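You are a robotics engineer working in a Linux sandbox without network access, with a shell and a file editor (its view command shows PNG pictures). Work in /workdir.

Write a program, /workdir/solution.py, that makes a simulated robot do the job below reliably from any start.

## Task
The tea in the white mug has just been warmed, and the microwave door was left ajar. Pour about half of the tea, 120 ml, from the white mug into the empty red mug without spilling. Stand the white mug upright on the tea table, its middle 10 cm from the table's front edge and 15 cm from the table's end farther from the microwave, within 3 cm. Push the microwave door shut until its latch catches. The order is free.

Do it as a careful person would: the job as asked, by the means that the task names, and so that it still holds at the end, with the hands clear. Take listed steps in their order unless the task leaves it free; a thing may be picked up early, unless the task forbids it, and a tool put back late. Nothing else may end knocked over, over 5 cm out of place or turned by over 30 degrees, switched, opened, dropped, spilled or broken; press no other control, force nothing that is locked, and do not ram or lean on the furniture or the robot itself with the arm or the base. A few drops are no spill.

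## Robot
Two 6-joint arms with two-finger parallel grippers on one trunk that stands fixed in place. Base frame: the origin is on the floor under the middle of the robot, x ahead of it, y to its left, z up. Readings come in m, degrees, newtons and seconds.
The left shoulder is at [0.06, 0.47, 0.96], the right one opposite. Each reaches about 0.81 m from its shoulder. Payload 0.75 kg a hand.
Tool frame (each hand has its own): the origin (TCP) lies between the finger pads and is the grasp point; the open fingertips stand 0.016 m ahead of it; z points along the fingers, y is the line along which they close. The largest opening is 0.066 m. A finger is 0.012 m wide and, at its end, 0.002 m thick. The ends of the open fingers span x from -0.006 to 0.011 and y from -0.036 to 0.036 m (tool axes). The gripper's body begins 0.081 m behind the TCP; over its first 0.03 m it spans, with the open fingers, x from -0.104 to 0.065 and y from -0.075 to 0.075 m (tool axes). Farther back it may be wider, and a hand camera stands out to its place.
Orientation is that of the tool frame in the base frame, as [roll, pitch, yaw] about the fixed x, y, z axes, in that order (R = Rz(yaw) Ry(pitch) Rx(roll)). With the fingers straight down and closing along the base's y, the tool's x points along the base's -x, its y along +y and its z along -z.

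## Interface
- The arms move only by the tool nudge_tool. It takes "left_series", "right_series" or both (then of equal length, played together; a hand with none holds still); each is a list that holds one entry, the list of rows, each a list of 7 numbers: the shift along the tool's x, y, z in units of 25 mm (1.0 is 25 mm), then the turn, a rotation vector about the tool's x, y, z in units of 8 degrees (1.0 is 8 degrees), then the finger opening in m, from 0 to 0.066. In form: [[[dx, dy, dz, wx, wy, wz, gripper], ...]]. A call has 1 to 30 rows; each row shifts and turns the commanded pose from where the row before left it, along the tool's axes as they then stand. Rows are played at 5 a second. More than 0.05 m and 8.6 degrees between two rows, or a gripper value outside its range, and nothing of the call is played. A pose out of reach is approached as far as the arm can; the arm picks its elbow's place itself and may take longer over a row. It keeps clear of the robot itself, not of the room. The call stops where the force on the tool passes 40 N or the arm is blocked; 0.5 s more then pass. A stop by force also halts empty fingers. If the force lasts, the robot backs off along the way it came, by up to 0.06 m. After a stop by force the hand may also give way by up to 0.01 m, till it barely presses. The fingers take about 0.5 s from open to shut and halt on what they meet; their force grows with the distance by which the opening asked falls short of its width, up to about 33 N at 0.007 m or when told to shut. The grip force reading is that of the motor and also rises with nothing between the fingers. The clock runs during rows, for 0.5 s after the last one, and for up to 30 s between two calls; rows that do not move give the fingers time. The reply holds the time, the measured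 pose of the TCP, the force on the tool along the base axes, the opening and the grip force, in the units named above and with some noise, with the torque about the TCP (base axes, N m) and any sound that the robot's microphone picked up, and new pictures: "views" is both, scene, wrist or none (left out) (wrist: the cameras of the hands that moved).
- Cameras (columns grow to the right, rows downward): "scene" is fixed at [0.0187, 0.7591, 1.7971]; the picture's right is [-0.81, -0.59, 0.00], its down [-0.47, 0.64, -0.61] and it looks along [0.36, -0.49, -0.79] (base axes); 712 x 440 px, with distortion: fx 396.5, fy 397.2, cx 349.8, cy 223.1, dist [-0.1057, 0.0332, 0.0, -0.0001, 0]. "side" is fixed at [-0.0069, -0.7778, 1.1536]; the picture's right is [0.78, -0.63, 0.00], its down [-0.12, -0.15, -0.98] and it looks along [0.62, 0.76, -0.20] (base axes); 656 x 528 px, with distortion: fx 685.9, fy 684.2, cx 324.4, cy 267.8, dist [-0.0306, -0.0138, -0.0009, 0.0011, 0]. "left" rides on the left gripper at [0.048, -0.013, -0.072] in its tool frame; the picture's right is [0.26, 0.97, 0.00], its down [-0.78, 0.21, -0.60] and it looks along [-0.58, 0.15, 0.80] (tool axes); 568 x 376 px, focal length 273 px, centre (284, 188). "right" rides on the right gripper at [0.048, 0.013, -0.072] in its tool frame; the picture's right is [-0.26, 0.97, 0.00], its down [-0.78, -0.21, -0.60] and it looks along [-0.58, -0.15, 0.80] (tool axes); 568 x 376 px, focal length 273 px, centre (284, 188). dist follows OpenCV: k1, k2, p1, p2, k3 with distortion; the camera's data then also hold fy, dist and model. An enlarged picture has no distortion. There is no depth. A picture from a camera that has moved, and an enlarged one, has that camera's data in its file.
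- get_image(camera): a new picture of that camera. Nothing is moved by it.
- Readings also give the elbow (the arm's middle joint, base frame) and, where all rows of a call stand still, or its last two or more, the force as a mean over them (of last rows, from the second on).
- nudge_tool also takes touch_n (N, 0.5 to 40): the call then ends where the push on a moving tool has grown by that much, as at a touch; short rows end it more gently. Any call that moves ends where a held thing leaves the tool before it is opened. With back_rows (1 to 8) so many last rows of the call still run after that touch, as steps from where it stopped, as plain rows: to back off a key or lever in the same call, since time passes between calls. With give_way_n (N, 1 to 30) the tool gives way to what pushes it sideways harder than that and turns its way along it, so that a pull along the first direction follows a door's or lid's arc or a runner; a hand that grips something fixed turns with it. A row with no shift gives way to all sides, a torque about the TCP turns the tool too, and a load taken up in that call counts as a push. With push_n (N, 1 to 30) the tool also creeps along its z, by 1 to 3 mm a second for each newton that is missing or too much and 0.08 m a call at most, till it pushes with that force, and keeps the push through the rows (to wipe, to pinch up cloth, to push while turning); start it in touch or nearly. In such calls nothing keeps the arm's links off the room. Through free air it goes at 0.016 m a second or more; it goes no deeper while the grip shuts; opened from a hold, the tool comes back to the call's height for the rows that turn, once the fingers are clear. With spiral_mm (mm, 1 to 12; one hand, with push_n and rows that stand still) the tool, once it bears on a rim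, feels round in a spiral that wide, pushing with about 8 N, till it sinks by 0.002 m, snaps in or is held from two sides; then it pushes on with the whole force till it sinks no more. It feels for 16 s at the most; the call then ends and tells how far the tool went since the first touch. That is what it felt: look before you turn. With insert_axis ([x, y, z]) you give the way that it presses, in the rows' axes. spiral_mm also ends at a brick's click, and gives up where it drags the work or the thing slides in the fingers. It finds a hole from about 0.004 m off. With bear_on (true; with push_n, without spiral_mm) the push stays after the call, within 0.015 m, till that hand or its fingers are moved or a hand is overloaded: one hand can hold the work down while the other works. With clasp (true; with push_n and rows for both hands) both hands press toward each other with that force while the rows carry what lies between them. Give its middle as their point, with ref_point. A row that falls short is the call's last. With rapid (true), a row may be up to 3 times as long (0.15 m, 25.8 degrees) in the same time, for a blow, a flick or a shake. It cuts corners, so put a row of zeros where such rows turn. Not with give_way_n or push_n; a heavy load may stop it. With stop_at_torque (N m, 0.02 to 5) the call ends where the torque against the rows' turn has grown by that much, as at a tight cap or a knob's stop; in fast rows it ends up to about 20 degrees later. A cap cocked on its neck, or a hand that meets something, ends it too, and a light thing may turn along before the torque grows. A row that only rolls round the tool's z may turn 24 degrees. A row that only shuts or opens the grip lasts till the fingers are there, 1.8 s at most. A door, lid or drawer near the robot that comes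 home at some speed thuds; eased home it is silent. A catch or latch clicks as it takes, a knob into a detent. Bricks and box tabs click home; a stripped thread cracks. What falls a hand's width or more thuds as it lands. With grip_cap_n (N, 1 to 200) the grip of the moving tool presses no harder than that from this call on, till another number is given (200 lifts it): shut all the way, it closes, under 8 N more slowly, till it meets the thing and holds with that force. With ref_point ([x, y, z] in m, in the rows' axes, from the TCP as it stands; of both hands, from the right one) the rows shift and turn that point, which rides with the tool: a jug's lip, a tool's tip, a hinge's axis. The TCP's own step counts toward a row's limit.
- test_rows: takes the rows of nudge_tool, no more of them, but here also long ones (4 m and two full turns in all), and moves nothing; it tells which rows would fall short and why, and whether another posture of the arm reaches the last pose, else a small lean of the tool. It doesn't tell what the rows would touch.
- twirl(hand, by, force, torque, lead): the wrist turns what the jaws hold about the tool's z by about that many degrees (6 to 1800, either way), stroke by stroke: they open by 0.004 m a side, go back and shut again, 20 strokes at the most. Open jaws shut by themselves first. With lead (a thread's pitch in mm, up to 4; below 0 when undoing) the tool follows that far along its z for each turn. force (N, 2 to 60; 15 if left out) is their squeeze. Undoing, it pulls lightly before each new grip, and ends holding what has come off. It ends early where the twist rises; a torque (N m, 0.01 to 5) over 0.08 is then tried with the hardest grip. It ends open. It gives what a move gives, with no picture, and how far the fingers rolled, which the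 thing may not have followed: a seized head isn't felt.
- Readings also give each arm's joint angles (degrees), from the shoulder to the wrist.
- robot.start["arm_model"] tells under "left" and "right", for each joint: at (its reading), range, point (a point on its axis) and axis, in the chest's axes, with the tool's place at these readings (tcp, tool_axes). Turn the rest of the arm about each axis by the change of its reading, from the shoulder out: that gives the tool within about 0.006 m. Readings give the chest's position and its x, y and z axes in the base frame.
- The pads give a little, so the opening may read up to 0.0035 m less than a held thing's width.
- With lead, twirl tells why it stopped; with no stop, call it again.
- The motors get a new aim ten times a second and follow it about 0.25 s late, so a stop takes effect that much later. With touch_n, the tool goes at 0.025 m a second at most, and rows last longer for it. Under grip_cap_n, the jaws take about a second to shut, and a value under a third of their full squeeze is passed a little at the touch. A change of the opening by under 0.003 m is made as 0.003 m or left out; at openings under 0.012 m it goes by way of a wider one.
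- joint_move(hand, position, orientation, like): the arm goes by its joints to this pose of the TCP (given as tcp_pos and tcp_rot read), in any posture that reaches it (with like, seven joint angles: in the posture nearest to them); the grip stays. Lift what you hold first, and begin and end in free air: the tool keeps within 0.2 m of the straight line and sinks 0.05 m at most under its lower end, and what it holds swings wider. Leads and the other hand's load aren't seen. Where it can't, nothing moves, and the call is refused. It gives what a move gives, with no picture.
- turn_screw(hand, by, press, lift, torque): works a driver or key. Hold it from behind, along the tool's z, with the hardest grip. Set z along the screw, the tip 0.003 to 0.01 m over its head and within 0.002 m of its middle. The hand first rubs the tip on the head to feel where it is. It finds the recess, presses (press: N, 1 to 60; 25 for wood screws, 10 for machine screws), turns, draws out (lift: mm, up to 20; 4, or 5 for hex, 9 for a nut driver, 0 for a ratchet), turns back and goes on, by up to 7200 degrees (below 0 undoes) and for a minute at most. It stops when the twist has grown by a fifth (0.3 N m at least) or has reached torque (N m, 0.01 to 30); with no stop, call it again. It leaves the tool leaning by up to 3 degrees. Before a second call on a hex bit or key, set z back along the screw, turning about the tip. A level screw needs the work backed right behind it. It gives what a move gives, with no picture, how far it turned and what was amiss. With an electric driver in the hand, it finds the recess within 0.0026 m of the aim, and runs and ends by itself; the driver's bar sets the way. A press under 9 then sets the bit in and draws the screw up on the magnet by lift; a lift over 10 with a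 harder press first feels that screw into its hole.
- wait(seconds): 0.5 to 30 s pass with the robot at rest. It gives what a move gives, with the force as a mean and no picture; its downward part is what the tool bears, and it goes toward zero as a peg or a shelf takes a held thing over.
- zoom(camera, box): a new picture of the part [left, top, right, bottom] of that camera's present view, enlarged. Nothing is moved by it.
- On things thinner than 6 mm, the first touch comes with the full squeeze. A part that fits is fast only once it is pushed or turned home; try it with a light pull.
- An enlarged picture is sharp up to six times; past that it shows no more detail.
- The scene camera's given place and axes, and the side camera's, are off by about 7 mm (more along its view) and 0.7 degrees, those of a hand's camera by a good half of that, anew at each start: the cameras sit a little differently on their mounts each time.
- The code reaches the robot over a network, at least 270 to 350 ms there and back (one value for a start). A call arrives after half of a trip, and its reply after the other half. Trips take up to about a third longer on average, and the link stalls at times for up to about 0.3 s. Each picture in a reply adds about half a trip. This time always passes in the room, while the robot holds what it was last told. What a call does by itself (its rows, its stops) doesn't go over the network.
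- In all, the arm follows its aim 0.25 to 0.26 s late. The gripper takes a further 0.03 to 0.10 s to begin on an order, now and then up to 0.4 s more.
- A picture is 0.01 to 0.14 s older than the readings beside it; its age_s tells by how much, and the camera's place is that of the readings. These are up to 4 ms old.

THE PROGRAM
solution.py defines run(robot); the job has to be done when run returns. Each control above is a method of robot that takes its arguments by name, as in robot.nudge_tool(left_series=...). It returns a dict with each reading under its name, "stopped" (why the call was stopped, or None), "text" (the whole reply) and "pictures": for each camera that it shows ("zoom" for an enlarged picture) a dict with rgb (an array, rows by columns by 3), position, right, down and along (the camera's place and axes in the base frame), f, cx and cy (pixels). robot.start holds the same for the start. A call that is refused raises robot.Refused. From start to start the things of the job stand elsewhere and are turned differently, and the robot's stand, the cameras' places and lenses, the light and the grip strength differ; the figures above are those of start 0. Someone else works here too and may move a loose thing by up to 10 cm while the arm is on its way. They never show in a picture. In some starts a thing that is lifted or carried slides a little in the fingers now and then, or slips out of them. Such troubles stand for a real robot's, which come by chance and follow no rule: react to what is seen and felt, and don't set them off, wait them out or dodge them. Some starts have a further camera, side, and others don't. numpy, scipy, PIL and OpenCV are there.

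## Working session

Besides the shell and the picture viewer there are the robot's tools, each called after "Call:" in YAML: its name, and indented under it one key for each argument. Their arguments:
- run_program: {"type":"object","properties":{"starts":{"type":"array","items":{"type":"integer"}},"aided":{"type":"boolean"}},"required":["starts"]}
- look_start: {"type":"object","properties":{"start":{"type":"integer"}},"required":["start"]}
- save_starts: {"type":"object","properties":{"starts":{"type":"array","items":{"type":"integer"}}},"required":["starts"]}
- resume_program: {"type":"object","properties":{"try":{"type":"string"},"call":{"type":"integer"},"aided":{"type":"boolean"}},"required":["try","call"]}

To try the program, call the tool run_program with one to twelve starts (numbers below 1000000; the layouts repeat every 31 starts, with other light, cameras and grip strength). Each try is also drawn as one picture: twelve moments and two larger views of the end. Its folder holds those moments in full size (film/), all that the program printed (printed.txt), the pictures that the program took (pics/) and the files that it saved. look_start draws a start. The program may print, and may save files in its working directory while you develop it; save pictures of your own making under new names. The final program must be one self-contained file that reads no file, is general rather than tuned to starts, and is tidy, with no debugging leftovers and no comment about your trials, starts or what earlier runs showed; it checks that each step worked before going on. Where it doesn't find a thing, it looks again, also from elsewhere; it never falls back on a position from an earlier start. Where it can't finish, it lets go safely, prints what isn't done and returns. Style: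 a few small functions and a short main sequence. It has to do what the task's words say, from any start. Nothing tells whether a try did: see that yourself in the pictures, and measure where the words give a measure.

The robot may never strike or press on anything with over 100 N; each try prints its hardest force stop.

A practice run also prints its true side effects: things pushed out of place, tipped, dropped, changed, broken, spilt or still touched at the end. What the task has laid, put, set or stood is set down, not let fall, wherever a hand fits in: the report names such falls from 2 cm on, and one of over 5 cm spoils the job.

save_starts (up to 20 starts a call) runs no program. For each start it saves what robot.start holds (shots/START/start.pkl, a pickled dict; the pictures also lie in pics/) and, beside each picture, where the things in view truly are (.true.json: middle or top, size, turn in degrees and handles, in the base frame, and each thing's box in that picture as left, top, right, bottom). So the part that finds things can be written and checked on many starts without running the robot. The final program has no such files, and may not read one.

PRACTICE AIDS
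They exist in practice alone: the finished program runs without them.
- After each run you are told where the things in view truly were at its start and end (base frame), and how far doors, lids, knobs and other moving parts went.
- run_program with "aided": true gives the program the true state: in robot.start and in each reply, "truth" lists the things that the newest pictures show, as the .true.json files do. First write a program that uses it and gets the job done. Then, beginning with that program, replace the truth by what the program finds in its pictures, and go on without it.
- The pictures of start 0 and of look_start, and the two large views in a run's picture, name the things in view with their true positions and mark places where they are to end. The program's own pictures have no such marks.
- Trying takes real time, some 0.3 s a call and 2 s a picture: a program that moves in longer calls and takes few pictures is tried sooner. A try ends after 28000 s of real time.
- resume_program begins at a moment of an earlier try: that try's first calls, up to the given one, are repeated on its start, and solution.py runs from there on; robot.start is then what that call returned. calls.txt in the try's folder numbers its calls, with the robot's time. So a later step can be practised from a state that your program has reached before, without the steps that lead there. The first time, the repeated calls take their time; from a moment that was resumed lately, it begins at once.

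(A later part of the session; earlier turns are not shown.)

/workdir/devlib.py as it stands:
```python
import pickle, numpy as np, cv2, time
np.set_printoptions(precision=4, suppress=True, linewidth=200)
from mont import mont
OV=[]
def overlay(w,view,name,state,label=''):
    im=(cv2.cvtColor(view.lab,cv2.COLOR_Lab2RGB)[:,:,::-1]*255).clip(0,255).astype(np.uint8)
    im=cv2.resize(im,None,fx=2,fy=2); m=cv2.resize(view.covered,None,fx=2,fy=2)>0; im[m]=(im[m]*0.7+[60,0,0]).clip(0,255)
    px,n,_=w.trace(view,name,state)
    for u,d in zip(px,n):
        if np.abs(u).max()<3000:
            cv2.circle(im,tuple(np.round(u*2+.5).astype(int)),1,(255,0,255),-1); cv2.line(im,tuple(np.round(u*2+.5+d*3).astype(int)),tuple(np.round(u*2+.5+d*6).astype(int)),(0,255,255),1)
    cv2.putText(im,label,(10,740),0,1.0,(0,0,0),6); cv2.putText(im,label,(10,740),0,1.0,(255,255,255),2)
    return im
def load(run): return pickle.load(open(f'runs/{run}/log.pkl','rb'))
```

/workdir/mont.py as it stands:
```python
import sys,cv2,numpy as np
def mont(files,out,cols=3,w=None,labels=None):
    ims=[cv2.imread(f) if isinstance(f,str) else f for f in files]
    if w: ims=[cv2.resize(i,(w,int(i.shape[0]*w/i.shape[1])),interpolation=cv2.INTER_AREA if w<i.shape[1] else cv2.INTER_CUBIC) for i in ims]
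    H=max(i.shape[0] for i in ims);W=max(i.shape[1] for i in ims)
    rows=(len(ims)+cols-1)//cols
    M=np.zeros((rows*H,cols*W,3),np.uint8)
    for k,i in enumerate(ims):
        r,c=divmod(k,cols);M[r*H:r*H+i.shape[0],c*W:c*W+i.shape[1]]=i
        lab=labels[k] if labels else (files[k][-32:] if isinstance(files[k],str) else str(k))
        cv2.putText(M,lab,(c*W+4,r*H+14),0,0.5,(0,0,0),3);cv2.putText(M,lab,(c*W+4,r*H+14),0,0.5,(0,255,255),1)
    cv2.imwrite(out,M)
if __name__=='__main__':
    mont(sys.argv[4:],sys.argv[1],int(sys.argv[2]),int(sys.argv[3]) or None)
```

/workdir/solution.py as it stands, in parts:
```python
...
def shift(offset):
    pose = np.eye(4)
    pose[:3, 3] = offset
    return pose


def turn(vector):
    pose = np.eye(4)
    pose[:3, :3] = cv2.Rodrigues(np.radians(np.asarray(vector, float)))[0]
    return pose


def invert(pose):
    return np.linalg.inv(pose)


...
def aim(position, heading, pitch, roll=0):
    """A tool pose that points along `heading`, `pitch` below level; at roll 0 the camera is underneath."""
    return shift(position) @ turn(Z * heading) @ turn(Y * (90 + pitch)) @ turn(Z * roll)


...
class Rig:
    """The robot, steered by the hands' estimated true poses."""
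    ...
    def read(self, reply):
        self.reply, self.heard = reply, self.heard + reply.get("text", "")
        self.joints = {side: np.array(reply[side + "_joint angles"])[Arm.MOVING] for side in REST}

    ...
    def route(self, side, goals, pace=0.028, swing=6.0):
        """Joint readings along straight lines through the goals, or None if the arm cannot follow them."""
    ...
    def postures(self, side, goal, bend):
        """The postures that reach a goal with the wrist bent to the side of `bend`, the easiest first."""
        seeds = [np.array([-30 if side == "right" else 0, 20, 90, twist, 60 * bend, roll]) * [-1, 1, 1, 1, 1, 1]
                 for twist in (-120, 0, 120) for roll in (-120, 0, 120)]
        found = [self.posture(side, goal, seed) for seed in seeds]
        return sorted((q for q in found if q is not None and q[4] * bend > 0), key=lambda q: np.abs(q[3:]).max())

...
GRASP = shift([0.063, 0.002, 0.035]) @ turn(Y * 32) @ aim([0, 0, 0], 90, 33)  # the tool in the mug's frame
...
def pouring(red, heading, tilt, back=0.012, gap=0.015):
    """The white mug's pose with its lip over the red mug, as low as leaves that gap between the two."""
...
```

```bash
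cd /workdir; cut -c1-210 runs/008_start0/notes.txt
```

```text
[0] match 0 fingers 1.00 0.93 [-0.0021  0.0008  0.0024  0.1447  0.074  -0.1956] 
[0] match 1 fingers 1.00 0.92 [-0.0019 -0.0027  0.0119 -0.0202 -0.0421  0.085 ] 
[1]   mv l t 3.4 [0.36 0.4  1.08] err [ 0.6  1.1 -1.5] [-0.3  0.1  0.2] q [ 13. -10.  97.   0.  92.  13.] F [-9.3, 2.8, -8.8] 0.0659 
[2] match 2 table 0.70 0.94 [0.4446 0.5025 0.78   0.     0.     1.213 ] 
[3]   mv l t 7.1 [0.46 0.4  1.06] err [-2.   1.  -0.5] [0.2 0.2 0.2] q [ 10.   9.  79.   0.  93. -51.] F [-15.5, 2.0, -8.4] 0.0659 
[4] match 3 table 0.42 0.99 [0.444  0.5021 0.78   0.     0.     0.7707] 
[5]   mv r t 10.1 [ 0.436 -0.157  1.036] err [-1.7 -0.8 -1.9] [-0.4  0.6 -0.3] q [39. 19. 69.  2. 82. 22.] F [-15.3, -12.0, -7.4] 0.0659 
[6] match 4 table 0.44 0.89 [0.4465 0.5011 0.78   0.     0.     1.2601] 
[6] match 5 door 0.85 0.85 [  0.6518   0.1416   0.78     0.       0.     -19.465 ] 
[8]   mv r t 16.9 [ 0.49  -0.024  1.015] err [ 0.2  0.4 -5. ] [0.1 0.2 0.4] q [ 64.  43.  63. -83.  71. 107.] F [-9.7, -21.8, -0.5] 0 
[9]   mv r t 18.2 [ 0.537 -0.041  0.985] err [ 1.8 -0.8  1. ] [ 0.3 -0.2 -0.5] q [ 59.  48.  60. -85.  67. 108.] F [-14.1, -20.7, 1.2] 0 
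[10]   mv r t 22.5 [ 0.624 -0.067  0.985] err [ -9.2   4.3 -10. ] [ 0.9  0.9 -1.3] q [ 48.  44.  67. -96.  41. 113.] F [-28.7, -2.5, -3.3] 0 
[11]   mv r t 23.8 [ 0.62  -0.063  0.975] err [-6.5  2.5  1. ] [-0.1  0.1  0.5] q [ 48.  44.  67. -95.  41. 112.] F [5.8, 7.2, 1.0] 0.0004 stopped in row 3 (right hand): the force on the tool passed its limit a
[12] time: 23.8 [5.8, 7.2, 1.0] stopped in row 3 (right hand): the force on the tool passed its limit at 59 N (the readings are from after the stop); the commanded pose is now the measured one [-0.0]
[12] eft_tcp_rot: [-179.7, -0.1, 119.5]
left_force: [4.3, -0.3, 3.3]
left_torque: [0.01, 0.4, 0.01]
left_finger_gap: 0.0659
left_grip_force: 0.1
left_joint angles: [9.6, 9.3, 0.0, 78.1, 0.1, 92.9, -51.0]
left_elbow: [0.1661, 0.4518, 1.246]
right_tcp_pos: [0.6099, -0.0535, 0.9792]
right_tcp_rot: [161.7, 76.6, 167.5]
right_force: [5.8, 7.2, 1.0]
right_torque: [-0.02, 0.0, 0.26]
right_finger_gap: 0.0004
right_grip_force: 0.8
right_joint angles: [48.0, 44.4, 0.0, 67.0, -95.4, 40.6, 112.4]
right_elbow: [0.229, -0.2821, 1.133]
right joints allow a turn about the tool's z of: [60.0, -280.0]
chest position: [0.0002, -0.0, 0.9599]
chest axes: [[1.0, 0.0001, 0.0001], [-0.0001, 1.0, 0.0], [-0.0001, 0.0, 1.0]]
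stops so far: 1, the hardest at 59 N
stopped in row 3 (right hand): the force on the tool passed its limit at 59 N (the readings are from after the stop); the commanded pose is now the measured one
[13]   mv r t 26.3 [ 0.489 -0.072  0.985] err [-0.3 -0.4  3.4] [ 0.3 -0.6 -0.2] q [  58.   27.   98. -107.   48.  131.] F [10.4, 15.5, -4.7] 0 
[15]   mv r t 31.9 [ 0.443 -0.157  1.036] err [-3.  -2.1  5. ] [ 0.5 -0.7 -0.2] q [39. 18. 69.  1. 81. 26.] F [-16.4, -11.6, -9.1] 0.0659 
[16] match 6 table 0.44 0.88 [0.4471 0.5004 0.78   0.     0.     0.9905] 
[16] match 7 door 0.80 0.77 [0.6436 0.1343 0.78   0.     0.     1.5189] 
[16] door after -0.7224
[17]   mv l t 34.1 [0.489 0.394 1.038] err [-2.3 -0.1  3.5] [ 0.2 -0.3  0. ] q [  4.  13.  77.  13.  89. -53.] F [-14.9, 0.4, -4.8] 0.0659 
[18] match 8 table 0.30 0.97 [0.446  0.5012 0.78   0.     0.     0.6693] 
[18] match 9 white 1.00 0.88 [0.5557 0.2087 0.78   0.     0.     0.6693] 
[18] match 10 white 0.97 0.90 [   0.5559    0.2087    0.78      0.        0.     -178.2228] 
[19]   mv l t 37.1 [0.52  0.284 1.019] err [ 0.6 -1.5 -0.3] [-0.3  0.1 -0.1] q [ 17.  23.  67.  14.  84. -40.] F [-17.2, 5.4, -6.0] 0.0659 
[20] match 11 white 1.00 0.82 [   0.5567    0.2066    0.78      0.        0.     -179.3502] 
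[20] level 12 white 59.5 step 25.73
[21]   mv r t 43.1 [ 0.455 -0.066  1.068] err [ 1.2  1.5 -1.5] [-0.4 -0.3  0.4] q [ 37.   9. 110. 118.  26.  36.] F [13.5, 8.2, -3.0] 0.0659 
[22] match 13 table 0.69 0.88 [ 0.4508  0.5005  0.78    0.      0.     -0.2292] 
[22] match 14 red 1.00 0.75 [ 0.4867  0.0684  0.78    0.      0.     -0.2292] 
[22] match 15 red 1.00 0.71 [  0.4864   0.0682   0.78     0.       0.     -36.4282] 
[23]   mv r t 46.2 [ 0.442 -0.075  1.123] err [-1.2 -2.7 -1.1] [-0.1  0.1 -0.7] q [28. 12. 93. 86. 56. 62.] F [-15.2, -6.4, -3.7] 0.0659 
[23] heading 85
[24] match 16 table 0.75 0.84 [ 0.4504  0.4992  0.78    0.      0.     -0.1765] 
[24] match 17 red 1.00 0.68 [  0.4861   0.068    0.78     0.       0.     -36.5985] 
[25] match 18 red 1.00 0.74 [  0.486    0.0675   0.78     0.       0.     -36.1852] 
[25] level 19 red 62.5 step 4.49
[26]   mv l t 50.4 [0.3  0.42 1.1 ] err [ 0.6 -1.5  4.1] [-0.4 -0.9  0. ] q [ -1. -24. 107.  16.  95. -56.] F [10.1, -1.0, 5.9] 0.0659 
[28]   mv l t 59.2 [0.446 0.336 0.939] err [-1.6 -1.1  2.1] [-0.3  0.5 -0.4] q [  -6.   11.  124. -102.  -62.   21.] F [-11.7, 1.1, 1.8] 0.0659 
[29]   mv l t 60.7 [0.455 0.311 0.875] err [ 1.7 -0.1  1.2] [ 0.  -0.2  0. ] q [ -2.  22. 124. -92. -57.   8.] F [-8.4, 2.0, 4.2] 0.0659 
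[30] match 20 white 0.82 0.85 [   0.5585    0.2051    0.7796    0.        0.     -178.7303] 
[31]   mv l t 62.9 [0.476 0.256 0.845] err [ 1.3 -0.2 -1.8] [-0.   0.1 -0.1] q [  7.  30. 119. -82. -52.   5.] F [-10.4, 3.8, 5.2] 0.0659 
[32] match 21 white 0.77 0.72 [   0.5602    0.204     0.7808    0.        0.     -179.8749] 
[34]   mv l t 67.1 [0.484 0.24  0.837] err [-0.1 -0.9 -2.1] [-0.   0.1  0.6] q [ 10.  32. 116. -80. -50.   6.] F [-10.5, 3.5, 5.3] 0.0281 
[35]   mv l t 68.2 [0.484 0.24  0.837] err [ 0.4 -1.  -1.7] [0.1 0.1 0. ] q [ 10.  32. 116. -81. -51.   6.] F [-8.0, -0.3, -1.0] 0.0281 
[36]   mv l t 69.2 [0.484 0.24  0.837] err [ 0.1  0.8 -1.9] [ 0.1  0.2 -0.1] q [  9.  32. 116. -82. -51.   6.] F [3.0, -2.1, -5.6] 0.0281 
[37]   mv l t 70.3 [0.484 0.24  0.837] err [-0.7 -0.2 -2.1] [ 0.3  0.2 -0.2] q [ 10.  32. 116. -82. -51.   6.] F [13.2, -1.0, -9.7] 0.0281 
[38]   mv l t 71.8 [0.489 0.225 0.829] err [0.6 0.3 1.7] [ 0.1 -0.2 -0. ] q [ 12.  34. 114. -80. -50.   6.] F [-12.0, 4.4, 6.0] 0.0281 
[39]   mv l t 73.3 [0.494 0.212 0.821] err [ 0.1 -0.  -0.5] [0.2 0.1 0.1] q [ 13.  36. 112. -78. -49.   6.] F [-10.4, 3.9, 6.4] 0.0281 
[40]   mv l t 74.6 [0.497 0.202 0.816] err [ 0.6 -0.2  0.5] [ 0.2 -0.1  0. ] q [ 15.  37. 110. -77. -48.   6.] F [-11.0, 3.9, 6.3] 0.0281 
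[41] gap 0.0086 33.5
[42]   mv l t 78.9 [0.497 0.202 0.846] err [ -2.6   0.9 -14.4] [0.5 2.3 0.4] q [ 15.  34. 114. -72. -48.  -2.] F [14.4, -3.1, -16.3] 0.0086 
[43]   mv l t 80.5 [0.497 0.202 0.846] err [ 0.6  0.4 -0.8] [0.  0.1 0.2] q [ 15.  33. 114. -72. -48.  -3.] F [14.3, -3.7, -16.1] 0.0086 
[44]   mv l t 83 [0.497 0.202 0.941] err [-4.3  1.9 -2.2] [ 0.4  0.2 -0. ] q [ 15.  19. 114. -85. -45.  16.] F [0.2, 1.5, -15.3] 0.0086 
[45]   mv l t 87.3 [0.379 0.046 0.934] err [0.8 0.1 6.8] [-0.2 -1.1  0.4] q [ 51.  15. 120. -14. -21. -29.] F [-8.5, 12.5, -1.8] 0.0086 
[46]   mv l t 88.4 [0.379 0.046 0.934] err [ 0.2 -0.6  2. ] [-0.  -0.5 -0.1] q [ 51.  16. 120. -16. -21. -27.] F [-10.0, 9.1, -0.4] 0.0086 
[47] match 22 held 0.96 0.81 [   0.4402    0.0712    0.9053    2.0973   -6.618  -170.197 ] [ 0.0007 -0.008   0.0044 -0.7603  6.2855 -0.3984]
[47] tea 203.5 44.57 65.86
[48]   mv l t 93.7 [0.37  0.037 0.954] err [-0.4 -0.5  0.3] [ 0.3 -0.3 -0.1] q [ 44.  16. 108. -98. -30.  86.] F [-13.8, 9.3, -2.7] 0.0083 
[49] match 23 held 0.93 0.72 [   0.3879    0.0596    0.8837   -3.6952   38.1652 -166.0787] [-0.0004 -0.0137  0.0029 -2.3637  4.3239  4.3678]
[50]   mv l t 96.7 [0.368 0.037 0.956] err [ 1.  -0.   0.7] [-0.  -0.2 -0.1] q [ 42.  18. 108. -90. -36.  78.] F [-2.9, 0.9, 0.6] 0.0083 
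[51] match 24 held 0.94 0.76 [   0.3896    0.0487    0.8889   -6.9958   39.9275 -169.7914] [ 0.0001 -0.0124  0.003  -2.3685  4.1812  4.7752]
[53] level 25 red 63.25 step 5.215
[53] tilt 40.57 40.61 None
[54]   mv l t 101.9 [0.369 0.039 0.956] err [-0.1  1.8 -1.3] [ 0.4  0.4 -0.1] q [ 40.  18. 107. -91. -39.  82.] F [-13.1, 8.7, -2.5] 0.0083 
[55] match 26 held 0.95 0.77 [   0.3854    0.0521    0.885    -7.0898   43.555  -169.5661] [ 0.     -0.0126  0.0026 -2.407   3.987   5.1964]
[57] level 27 red 62.75 step 5.419
[57] tilt 43.57 44.18 None
[58]   mv l t 107.1 [0.371 0.039 0.958] err [-0.4  1.5  0.4] [0.1 0.1 0.2] q [ 40.  19. 107. -91. -41.  84.] F [-12.5, 9.4, -1.8] 0.0083 
[59] match 28 held 0.94 0.79 [   0.3833    0.0512    0.8887   -8.0643   46.0617 -169.8242] [ 0.0007 -0.0127  0.0027 -2.5114  3.9081  5.2375]
[61] level 29 red 64 step 5.061
[61] tilt 46.57 46.81 None
[62]   mv l t 112.3 [0.373 0.04  0.959] err [ 0.1  0.5 -0.1] [ 0.3 -0.2 -0.1] q [ 39.  20. 105. -92. -43.  86.] F [-12.5, 8.2, -3.3] 0.0083 
[63] match 30 held 0.96 0.77 [   0.3835    0.05      0.8893   -8.2242   48.5549 -169.9802] [ 0.001  -0.0126  0.0037 -2.6257  3.9614  5.2313]
[65] level 31 red 64 step 5.312
[65] tilt 49.57 49.18 None
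[66]   mv l t 117.7 [0.374 0.04  0.961] err [-0.2  0.6 -0.6] [ 0.2 -0.1 -0.2] q [ 38.  20. 104. -93. -45.  89.] F [-9.1, 5.0, -0.8] 0.0083 
[67] match 32 held 0.97 0.79 [   0.3799    0.0489    0.8899   -8.7594   51.7348 -170.0014] [ 0.0013 -0.0122  0.003  -2.6624  3.8861  5.4188]
[69] level 33 red 66.5 step 5.073
[69] tilt 52.57 52.52 None
[70]   mv l t 123.2 [0.377 0.041 0.963] err [-1.4  0.8 -0.7] [ 0.4 -0.1  0. ] q [ 38.  21. 104. -93. -47.  92.] F [-15.0, 8.8, -2.7] 0.0083 
[71] match 34 held 1.00 0.77 [   0.3789    0.0504    0.8919   -9.1985   54.555  -169.8937] [ 0.001  -0.0126  0.0038 -2.8198  3.9094  5.3996]
[73] level 35 red 64.75 step 4.868
[73] tilt 55.57 55.26 None
[74]   mv l t 128.6 [0.379 0.041 0.965] err [-1.6 -0.1  0.3] [ 0.1 -0.  -0.3] q [ 37.  22. 102. -94. -49.  96.] F [-14.0, 9.1, -2.6] 0.0083 
[75] match 36 held 1.00 0.77 [   0.3755    0.0479    0.8951   -9.6336   57.9301 -170.078 ] [ 0.0015 -0.0123  0.0029 -2.9404  3.6941  5.7026]
[77] level 37 red 64.5 step 5.696
[77] tilt 58.57 58.7 None
[78]   mv l t 133.9 [0.382 0.042 0.967] err [-1.  -0.2 -0.8] [ 0.1  0.4 -0.1] q [ 36.  22. 101. -94. -51.  98.] F [-14.3, 7.6, -2.7] 0.0083 
[79] match 38 held 1.00 0.77 [   0.376     0.0477    0.8963  -10.5699   60.828  -170.3103] [ 0.0017 -0.0119  0.0031 -2.9503  3.8526  5.3669]
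[81] level 39 red 14.75 step 6.245
[81] tilt 61.57 61.83 None
[82]   mv l t 139.1 [0.385 0.043 0.97 ] err [-1.5  1.  -2.1] [ 0.3 -0.1 -0.2] q [ 36.  23. 100. -95. -53. 101.] F [-15.4, 8.4, -2.0] 0.0083 
[83] match 40 held 1.00 0.75 [   0.3749    0.0491    0.8983  -10.7953   63.3898 -169.7147] [ 0.0021 -0.0116  0.0027 -2.9332  3.9607  5.6693]
[85] level 41 red 17.5 step 6.616
[85] tilt 64.57 64.37 None
[86]   mv l t 148.4 [0.383 0.043 0.926] err [ 1.2 -1.4  1.3] [-0.3  0.5  0.4] q [ 47.  19. 117. -38. -26.  -5.] F [1.6, -1.9, 3.6] 0.0083 
[87] match 42 held 1.00 0.81 [   0.4418    0.0614    0.8922    0.5535   -0.1248 -169.0196] [ 0.0013 -0.0136  0.0046 -3.7113  4.677   6.0438]
[88]   mv l t 155.4 [0.499 0.343 0.936] err [-2.1 -0.9 -1.8] [ 0.1  0.3 -0.1] q [  -7.   24.  108. -103.  -70.   20.] F [-14.0, -4.0, -1.5] 0.0079 
[89] level 43 red 16.25 step 12.57
[89] poured 39
[90]   mv l t 158.5 [0.499 0.343 0.841] err [3.3 0.7 1.4] [-0.3  0.   0.1] q [ -7.  37. 107. -98. -67.   6.] F [-12.3, -1.5, 3.2] 0.0079 
[91]   mv l t 160.2 [0.499 0.343 0.838] err [ 3.4 -0.3 -0.6] [ 0.  -0.3  0.1] q [ -7.  38. 107. -98. -67.   5.] F [-0.2, 1.8, 1.8] 0.0079 
[91] down 0.8063 0.801 [-0.2, 1.8, 1.8]
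[92]   mv l t 161.7 [0.499 0.343 0.832] err [ 0.3 -0.7 -2. ] [ 0.2 -0.2 -0.4] q [ -7.  39. 107. -98. -67.   4.] F [4.3, -0.1, 2.2] 0.0079 
[92] down 0.801 0.7942 [4.3, -0.1, 2.2]
[93]   mv l t 163.2 [0.499 0.343 0.825] err [-1.   0.6 -3.4] [0.1 0.2 0.1] q [ -7.  40. 107. -97. -66.   3.] F [2.3, 0.2, 0.8] 0.0079 
[93] down 0.7942 0.7856 [2.3, 0.2, 0.8]
[94]   mv l t 164.7 [0.499 0.343 0.817] err [ 0.   0.5 -0.3] [-0.1 -0.5  0.3] q [ -7.  41. 107. -96. -66.   1.] F [-13.9, -1.3, 7.0] 0.0079 
[94] down 0.7856 0.7808 [-13.9, -1.3, 7.0]
[95]   mv l t 166.2 [0.499 0.343 0.812] err [ 1.8 -0.4  3.6] [-0.3 -0.7 -0.1] q [ -7.  41. 106. -96. -67.   1.] F [-14.1, -0.1, 11.1] 0.0079 
[95] down 0.7808 0.7801 [-14.1, -0.1, 11.1]
[97]   mv l t 170.9 [0.485 0.406 0.842] err [-1.1 -0.1 -3.8] [ 0.1  0.2 -0.1] q [ -17.   37.  108. -105.  -72.    3.] F [12.0, 1.7, -10.5] 0.0277 
[99]   mv l t 176.2 [0.533 0.513 1.008] err [-1.3  0.3  0.8] [-0.1  0.2  0.1] q [ -12.   30.   59. -162.  -98.   93.] F [-20.9, -4.3, -6.6] 0.0659 
[100] match 44 table 0.83 0.66 [ 0.4501  0.5013  0.78    0.      0.     -0.2434] 
[100] match 45 white 1.00 0.90 [   0.5652    0.3531    0.78      0.        0.     -172.7382] 
[100] placed [ 0.1058 -0.1492  0.    ]
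```

View /workdir/runs/008_start0/film.png

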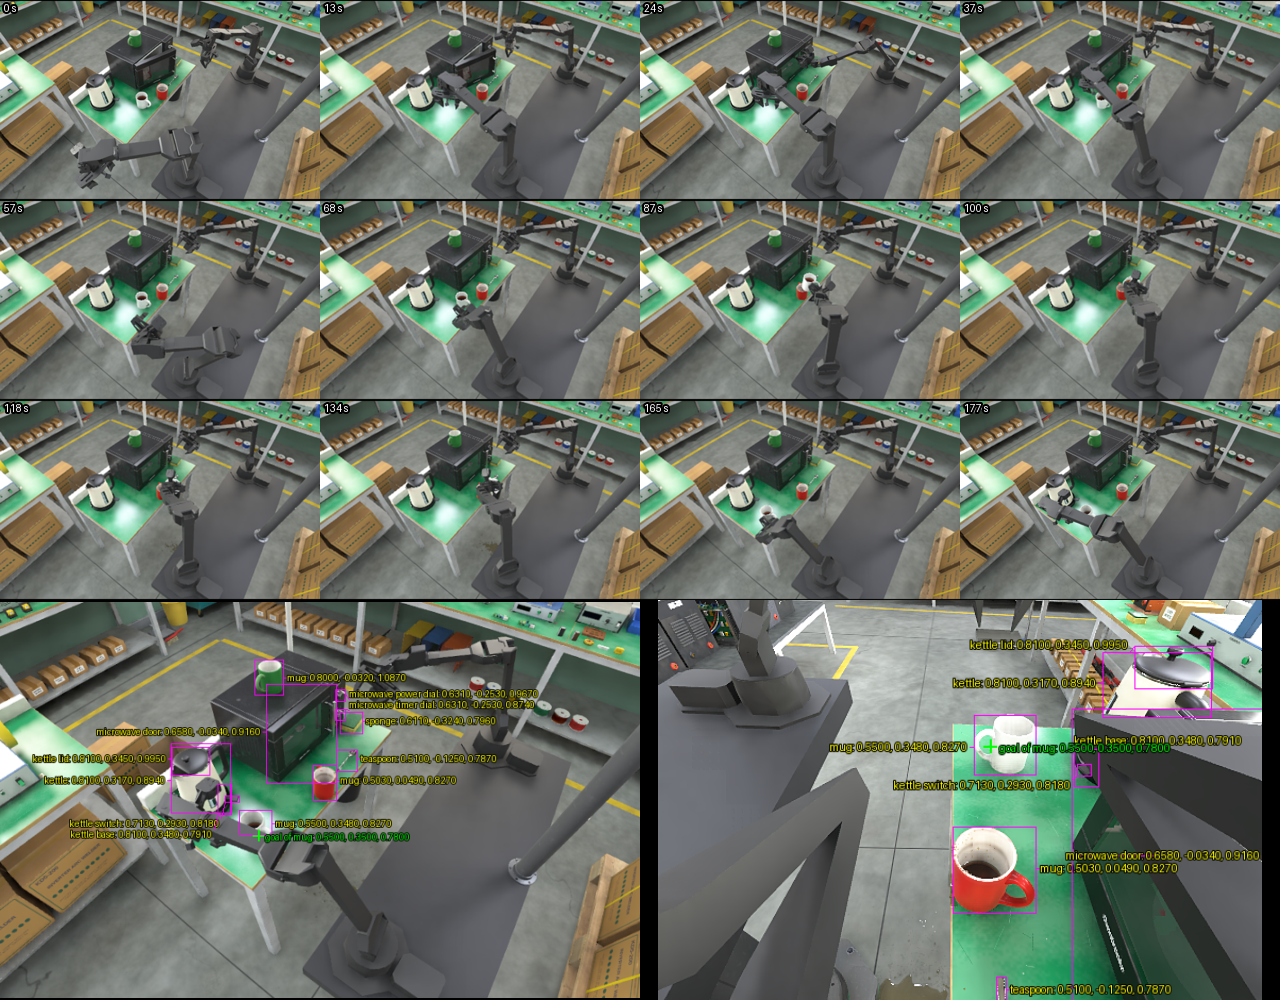

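```bash
cd /workdir; R=runs/008_start0; python mont.py v/a.png 3 640 $R/ov0{12,22,24,25,29,32,33,37,40,41,42,43}.jpg; python - <<'EOF'
import pickle
st,log=pickle.load(open('runs/008_start0/log.pkl','rb'))
for i,(n,kw,r) in enumerate(log):
    t=[l for l in r['text'].split('\n') if not l.startswith(('left','right','chest','time','stops so far')) and 'picture' not in l.lower()]
    if t and i<60 and n not in('zoom','get_image'): print(i+1,n,t, [k for k in r if not k.startswith(('left','right'))])
EOF
```

```text
10 nudge_tool ['heard: click'] ['stopped', 'text', 'time', 'chest position', 'chest axes', 'heard', 'truth', 'pictures']
11 nudge_tool ['stopped in row 3 (right hand): the force on the tool passed its limit at 59 N (the readings are from after the stop); the commanded pose is now the measured one'] ['stopped', 'text', 'time', 'chest position', 'chest axes', 'stops so far', 'stopped in row 3 (right hand)', 'truth', 'pictures']
```

View /workdir/v/a.png

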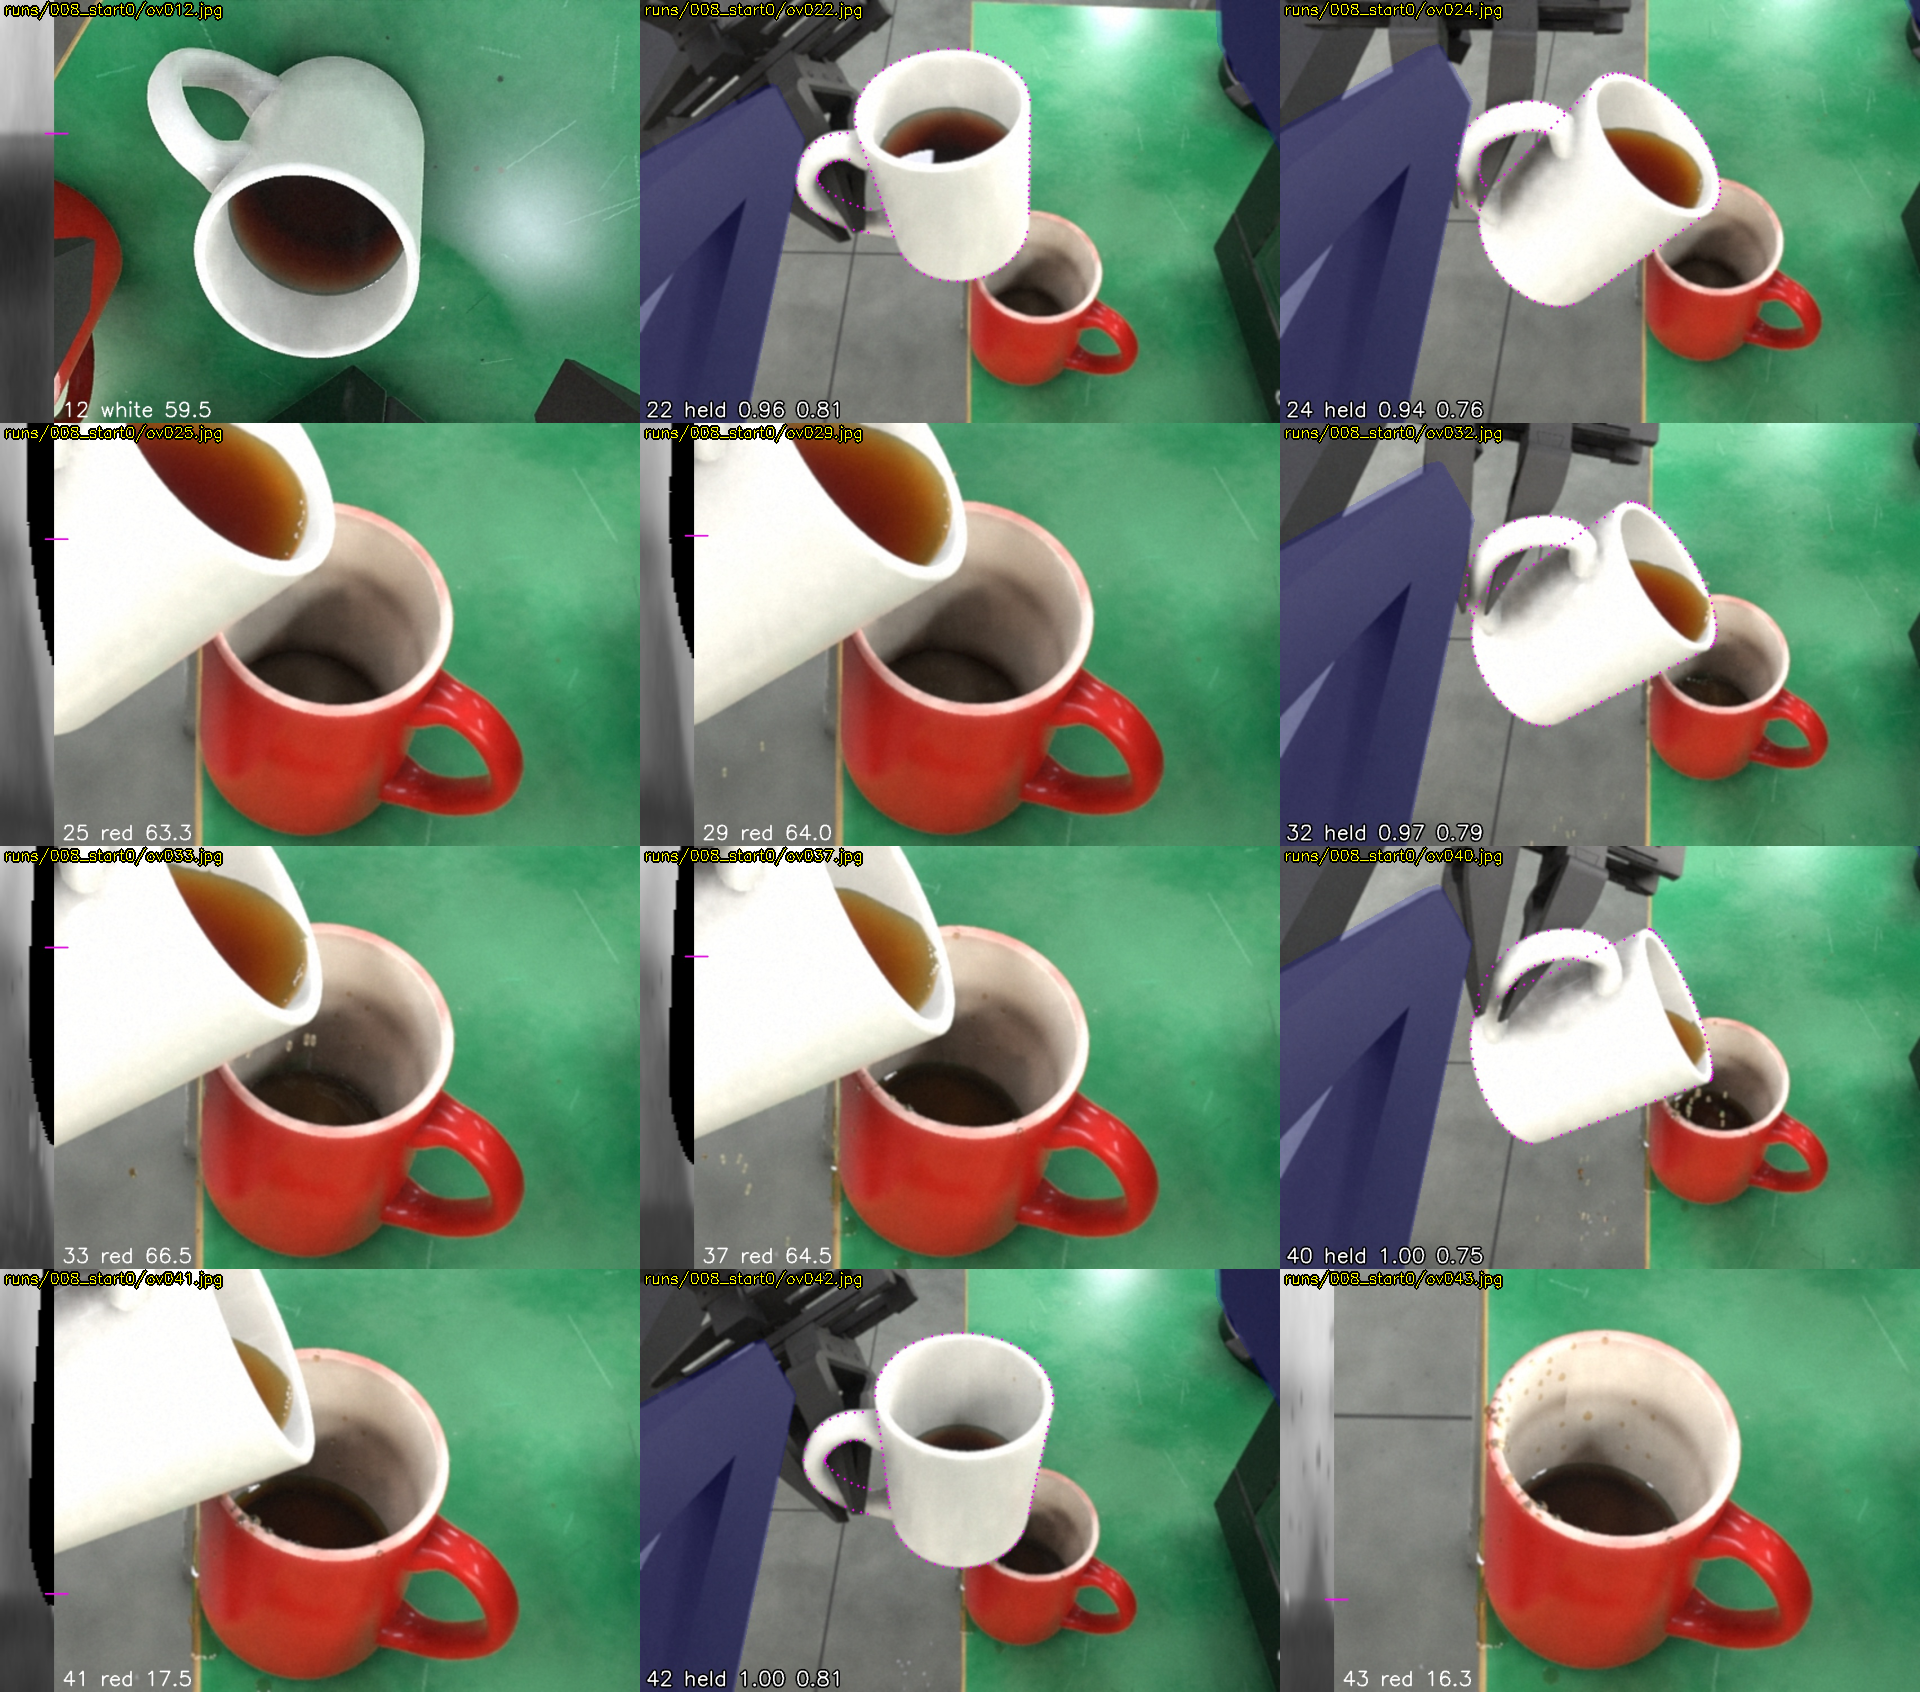

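```bash
cd /workdir; cat > lay.py <<'EOF'
import json,glob,numpy as np,pickle
def layouts():
    out={}
    for s in range(31):
        L=[t for f in glob.glob(f'shots/{s}/pics/*.true.json') for t in json.load(open(f))['things']]
        ms={tuple(t['centre']):t['yaw'] for t in L if t['name']=='mug' and t['centre'][2]<0.9}
        ms=sorted(ms.items(),key=lambda m:-m[0][1]); tb=[t for t in L if t['name']=='tea table'][0]['top']
        ax=[np.r_[np.array(c[:2])-0.019*np.array([np.cos(np.radians(y)),np.sin(np.radians(y))]),0.78,0,0,y] for c,y in ms]
        if len(ax)==2: out[s]=(ax[0],ax[1],np.array([tb[0]-0.11,tb[1]+0.45,0.78,0,0,0]))
    return out
EOF
cat > t11.py <<'EOF'
from devlib import *
from lay import layouts
import sys
exec(open('solution.py').read())
class R: start=pickle.load(open('shots/0/start.pkl','rb'))
rig=Rig(R); w=rig.world
pitch=float(sys.argv[1]); GRASP = shift([0.063, 0.002, 0.035]) @ turn(Y * 32) @ aim([0, 0, 0], 90, pitch)
grip=invert(GRASP) @ shift(GRASP[:3, 3]) @ turn(-6 * Y) @ shift(-GRASP[:3, 3]); hold=invert(grip)
for s,(W,Rd,T) in layouts().items():
    W,Rd,T=map(pose_of,(W,Rd,T)); P=rig.postures('left',W@GRASP,-1)
    if not P: print(s,'no grasp'); continue
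    rig.joints['left']=P[0]; o=''
    for h in (-10,0,10,20,30,40):
        poses=[shift(.125*Z)@W]+[pouring(Rd,h,t,0) for t in (0,15,30,45,60,75)]
        path=rig.route('left',[p@hold for p in poses],0.02,4)
        o+=f'  {h}:'+('   --   ' if path is None else f'{np.array(path)[:,4].max():4.0f}/{np.array(path)[:,2].min():3.0f}')
    print(s,W[:2,3].round(2),Rd[:2,3].round(2),round(T[0,3],2),'q4',P[0][2].round(),o)
EOF
OMP_NUM_THREADS=1 python t11.py 33
```

```text
Traceback (most recent call last):
  File "/workdir/t11.py", line 9, in <module>
    for s,(W,Rd,T) in layouts().items():
                      ~~~~~~~^^
  File "/workdir/lay.py", line 7, in layouts
    ms=sorted(ms.items(),key=lambda m:-m[0][1]); tb=[t for t in L if t['name']=='tea table'][0]['top']
                                                    ~~~~~~~~~~~~~~~~~~~~~~~~~~~~~~~~~~~~~~~~^^^
IndexError: list index out of range
```

```bash
cd /workdir; python - <<'EOF'
s=open('lay.py').read()
s=s.replace("tb=[t for t in L if t['name']=='tea table'][0]['top']","pv=[t['pivot'] for t in L if t['name']=='microwave door']; tb=([t['top'] for t in L if t['name']=='tea table'] or [[pv[0][0]-0.084,pv[0][1]-0.078]])[0]")
open('lay.py','w').write(s)
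EOF
OMP_NUM_THREADS=1 python t11.py 33
```

```text
0 [0.56 0.2 ] [0.49 0.06] 0.45 q4 110.0   -10: -39/ 75  0: -28/ 83  10: -17/ 89  20:   --     30:   --     40:   --   
1 [0.52 0.32] [0.55 0.11] 0.45 q4 123.0   -10: -46/ 60  0: -35/ 71  10: -24/ 79  20: -13/ 86  30:   --     40:   --   
2 [0.54 0.27] [0.54 0.08] 0.45 q4 117.0   -10: -43/ 57  0: -32/ 69  10: -21/ 77  20: -10/ 83  30:  43/ 87  40:   --   
3 [0.55 0.19] [0.49 0.03] 0.45 q4 112.0   -10: -36/ 70  0: -25/ 78  10: -14/ 85  20:   --     30:   --     40:   --   
4 [0.52 0.23] [0.5  0.07] 0.45 q4 120.0   -10: -40/ 72  0: -29/ 81  10: -18/ 88  20:   --     30:   --     40:   --   
5 [0.57 0.02] [ 0.51 -0.11] 0.45 q4 86.0   -10:   --     0:   --     10:   --     20:   --     30:   --     40:   --   
6 [0.57 0.24] [0.57 0.14] 0.45 q4 110.0   -10: -50/ 55  0: -39/ 67  10: -28/ 77  20: -17/ 84  30:   --     40:   --   
7 [0.55 0.21] [ 0.5  -0.04] 0.45 q4 112.0   -10: -29/ 46  0: -18/ 58  10:   --     20:   --     30:   --     40:   --   
8 [0.55 0.16] [0.54 0.06] 0.45 q4 109.0   -10: -41/ 55  0: -30/ 66  10: -19/ 75  20:   --     30:   --     40:   --   
9 [0.57 0.39] [0.58 0.15] 0.5 q4 109.0   -10: -52/ 53  0: -41/ 65  10: -30/ 75  20: -19/ 82  30:   --     40:   --   
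10 [0.58 0.29] [0.52 0.1 ] 0.45 q4 109.0   -10: -45/ 70  0: -34/ 79  10: -23/ 86  20: -12/ 92  30:   --     40:   --   
11 [0.61 0.13] [0.59 0.02] 0.5 q4 89.0   -10:   --     0: -28/ 33  10: -16/ 49  20:   --     30:   --     40:   --   
12 [0.61 0.26] [0.6  0.11] 0.5 q4 101.0   -10: -48/ 33  0: -36/ 52  10: -25/ 63  20: -14/ 71  30:   --     40:   --   
13 [0.56 0.21] [0.5  0.07] 0.45 q4 110.0   -10: -40/ 71  0: -30/ 80  10: -19/ 87  20:   --     30:   --     40:   --   
14 [0.53 0.22] [0.55 0.06] 0.45 q4 117.0   -10: -41/ 49  0: -30/ 62  10: -19/ 71  20:   --     30:   --     40:   --   
15 [0.55 0.23] [0.5 0.1] 0.45 q4 113.0   -10: -43/ 75  0: -32/ 84  10: -21/ 91  20: -11/ 96  30:   --     40:   --   
16 [0.53 0.28] [0.52 0.12] 0.45 q4 120.0   -10: -46/ 75  0: -36/ 84  10: -25/ 91  20: -14/ 97  30:   --     40:   --   
17 [0.57 0.24] [ 0.56 -0.01] 0.45 q4 109.0   -10:   --     0: -24/ 37  10: -12/ 51  20:   --     30:   --     40:   --   
18 [0.55 0.28] [0.58 0.11] 0.45 q4 115.0   -10: -47/ 48  0: -36/ 62  10: -25/ 71  20: -14/ 79  30:   --     40:   --   
19 [0.53 0.26] [0.5  0.08] 0.45 q4 119.0   -10: -41/ 72  0: -31/ 81  10: -20/ 88  20:   --     30:   --     40:   --   
20 [0.55 0.02] [ 0.53 -0.09] 0.45 q4 91.0   -10:   --     0:   --     10:   --     20:   --     30:   --     40:   --   
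21 [0.54 0.26] [0.57 0.04] 0.45 q4 117.0   -10: -40/ 34  0: -29/ 51  10: -17/ 62  20:   --     30:   --     40:   --   
22 [0.54 0.15] [0.53 0.02] 0.45 q4 111.0   -10: -36/ 52  0: -25/ 63  10: -14/ 72  20:   --     30:   --     40:   --   
23 [0.53 0.18] [0.55 0.03] 0.45 q4 116.0   -10: -38/ 42  0: -27/ 56  10: -16/ 66  20:   --     30:   --     40:   --   
24 [0.56 0.22] [0.56 0.09] 0.45 q4 110.0   -10: -45/ 53  0: -34/ 65  10: -23/ 74  20: -12/ 81  30:   --     40:   --   
25 [0.62 0.26] [0.62 0.09] 0.5 q4 97.0   -10:   --     0: -35/ 31  10: -23/ 49  20: -12/ 59  30:   --     40:   --   
26 [0.54 0.22] [0.55 0.08] 0.45 q4 115.0   -10: -43/ 54  0: -32/ 66  10: -21/ 75  20: -10/ 81  30:  44/ 85  40:   --   
27 [0.57 0.2 ] [0.52 0.11] 0.45 q4 108.0   -10: -45/ 72  0: -34/ 81  10: -24/ 88  20: -13/ 94  30:   --     40:   --   
28 [0.53 0.22] [ 0.54 -0.02] 0.45 q4 118.0   -10: -33/ 27  0: -21/ 47  10: -10/ 57  20:   --     30:   --     40:   --   
29 [0.57 0.22] [0.51 0.05] 0.45 q4 109.0   -10: -38/ 64  0: -27/ 73  10: -16/ 81  20:   --     30:   --     40:   --   
30 [0.54 0.25] [0.49 0.02] 0.45 q4 116.0   -10: -35/ 68  0: -24/ 77  10: -13/ 83  20:   --     30:   --     40:   --   
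```

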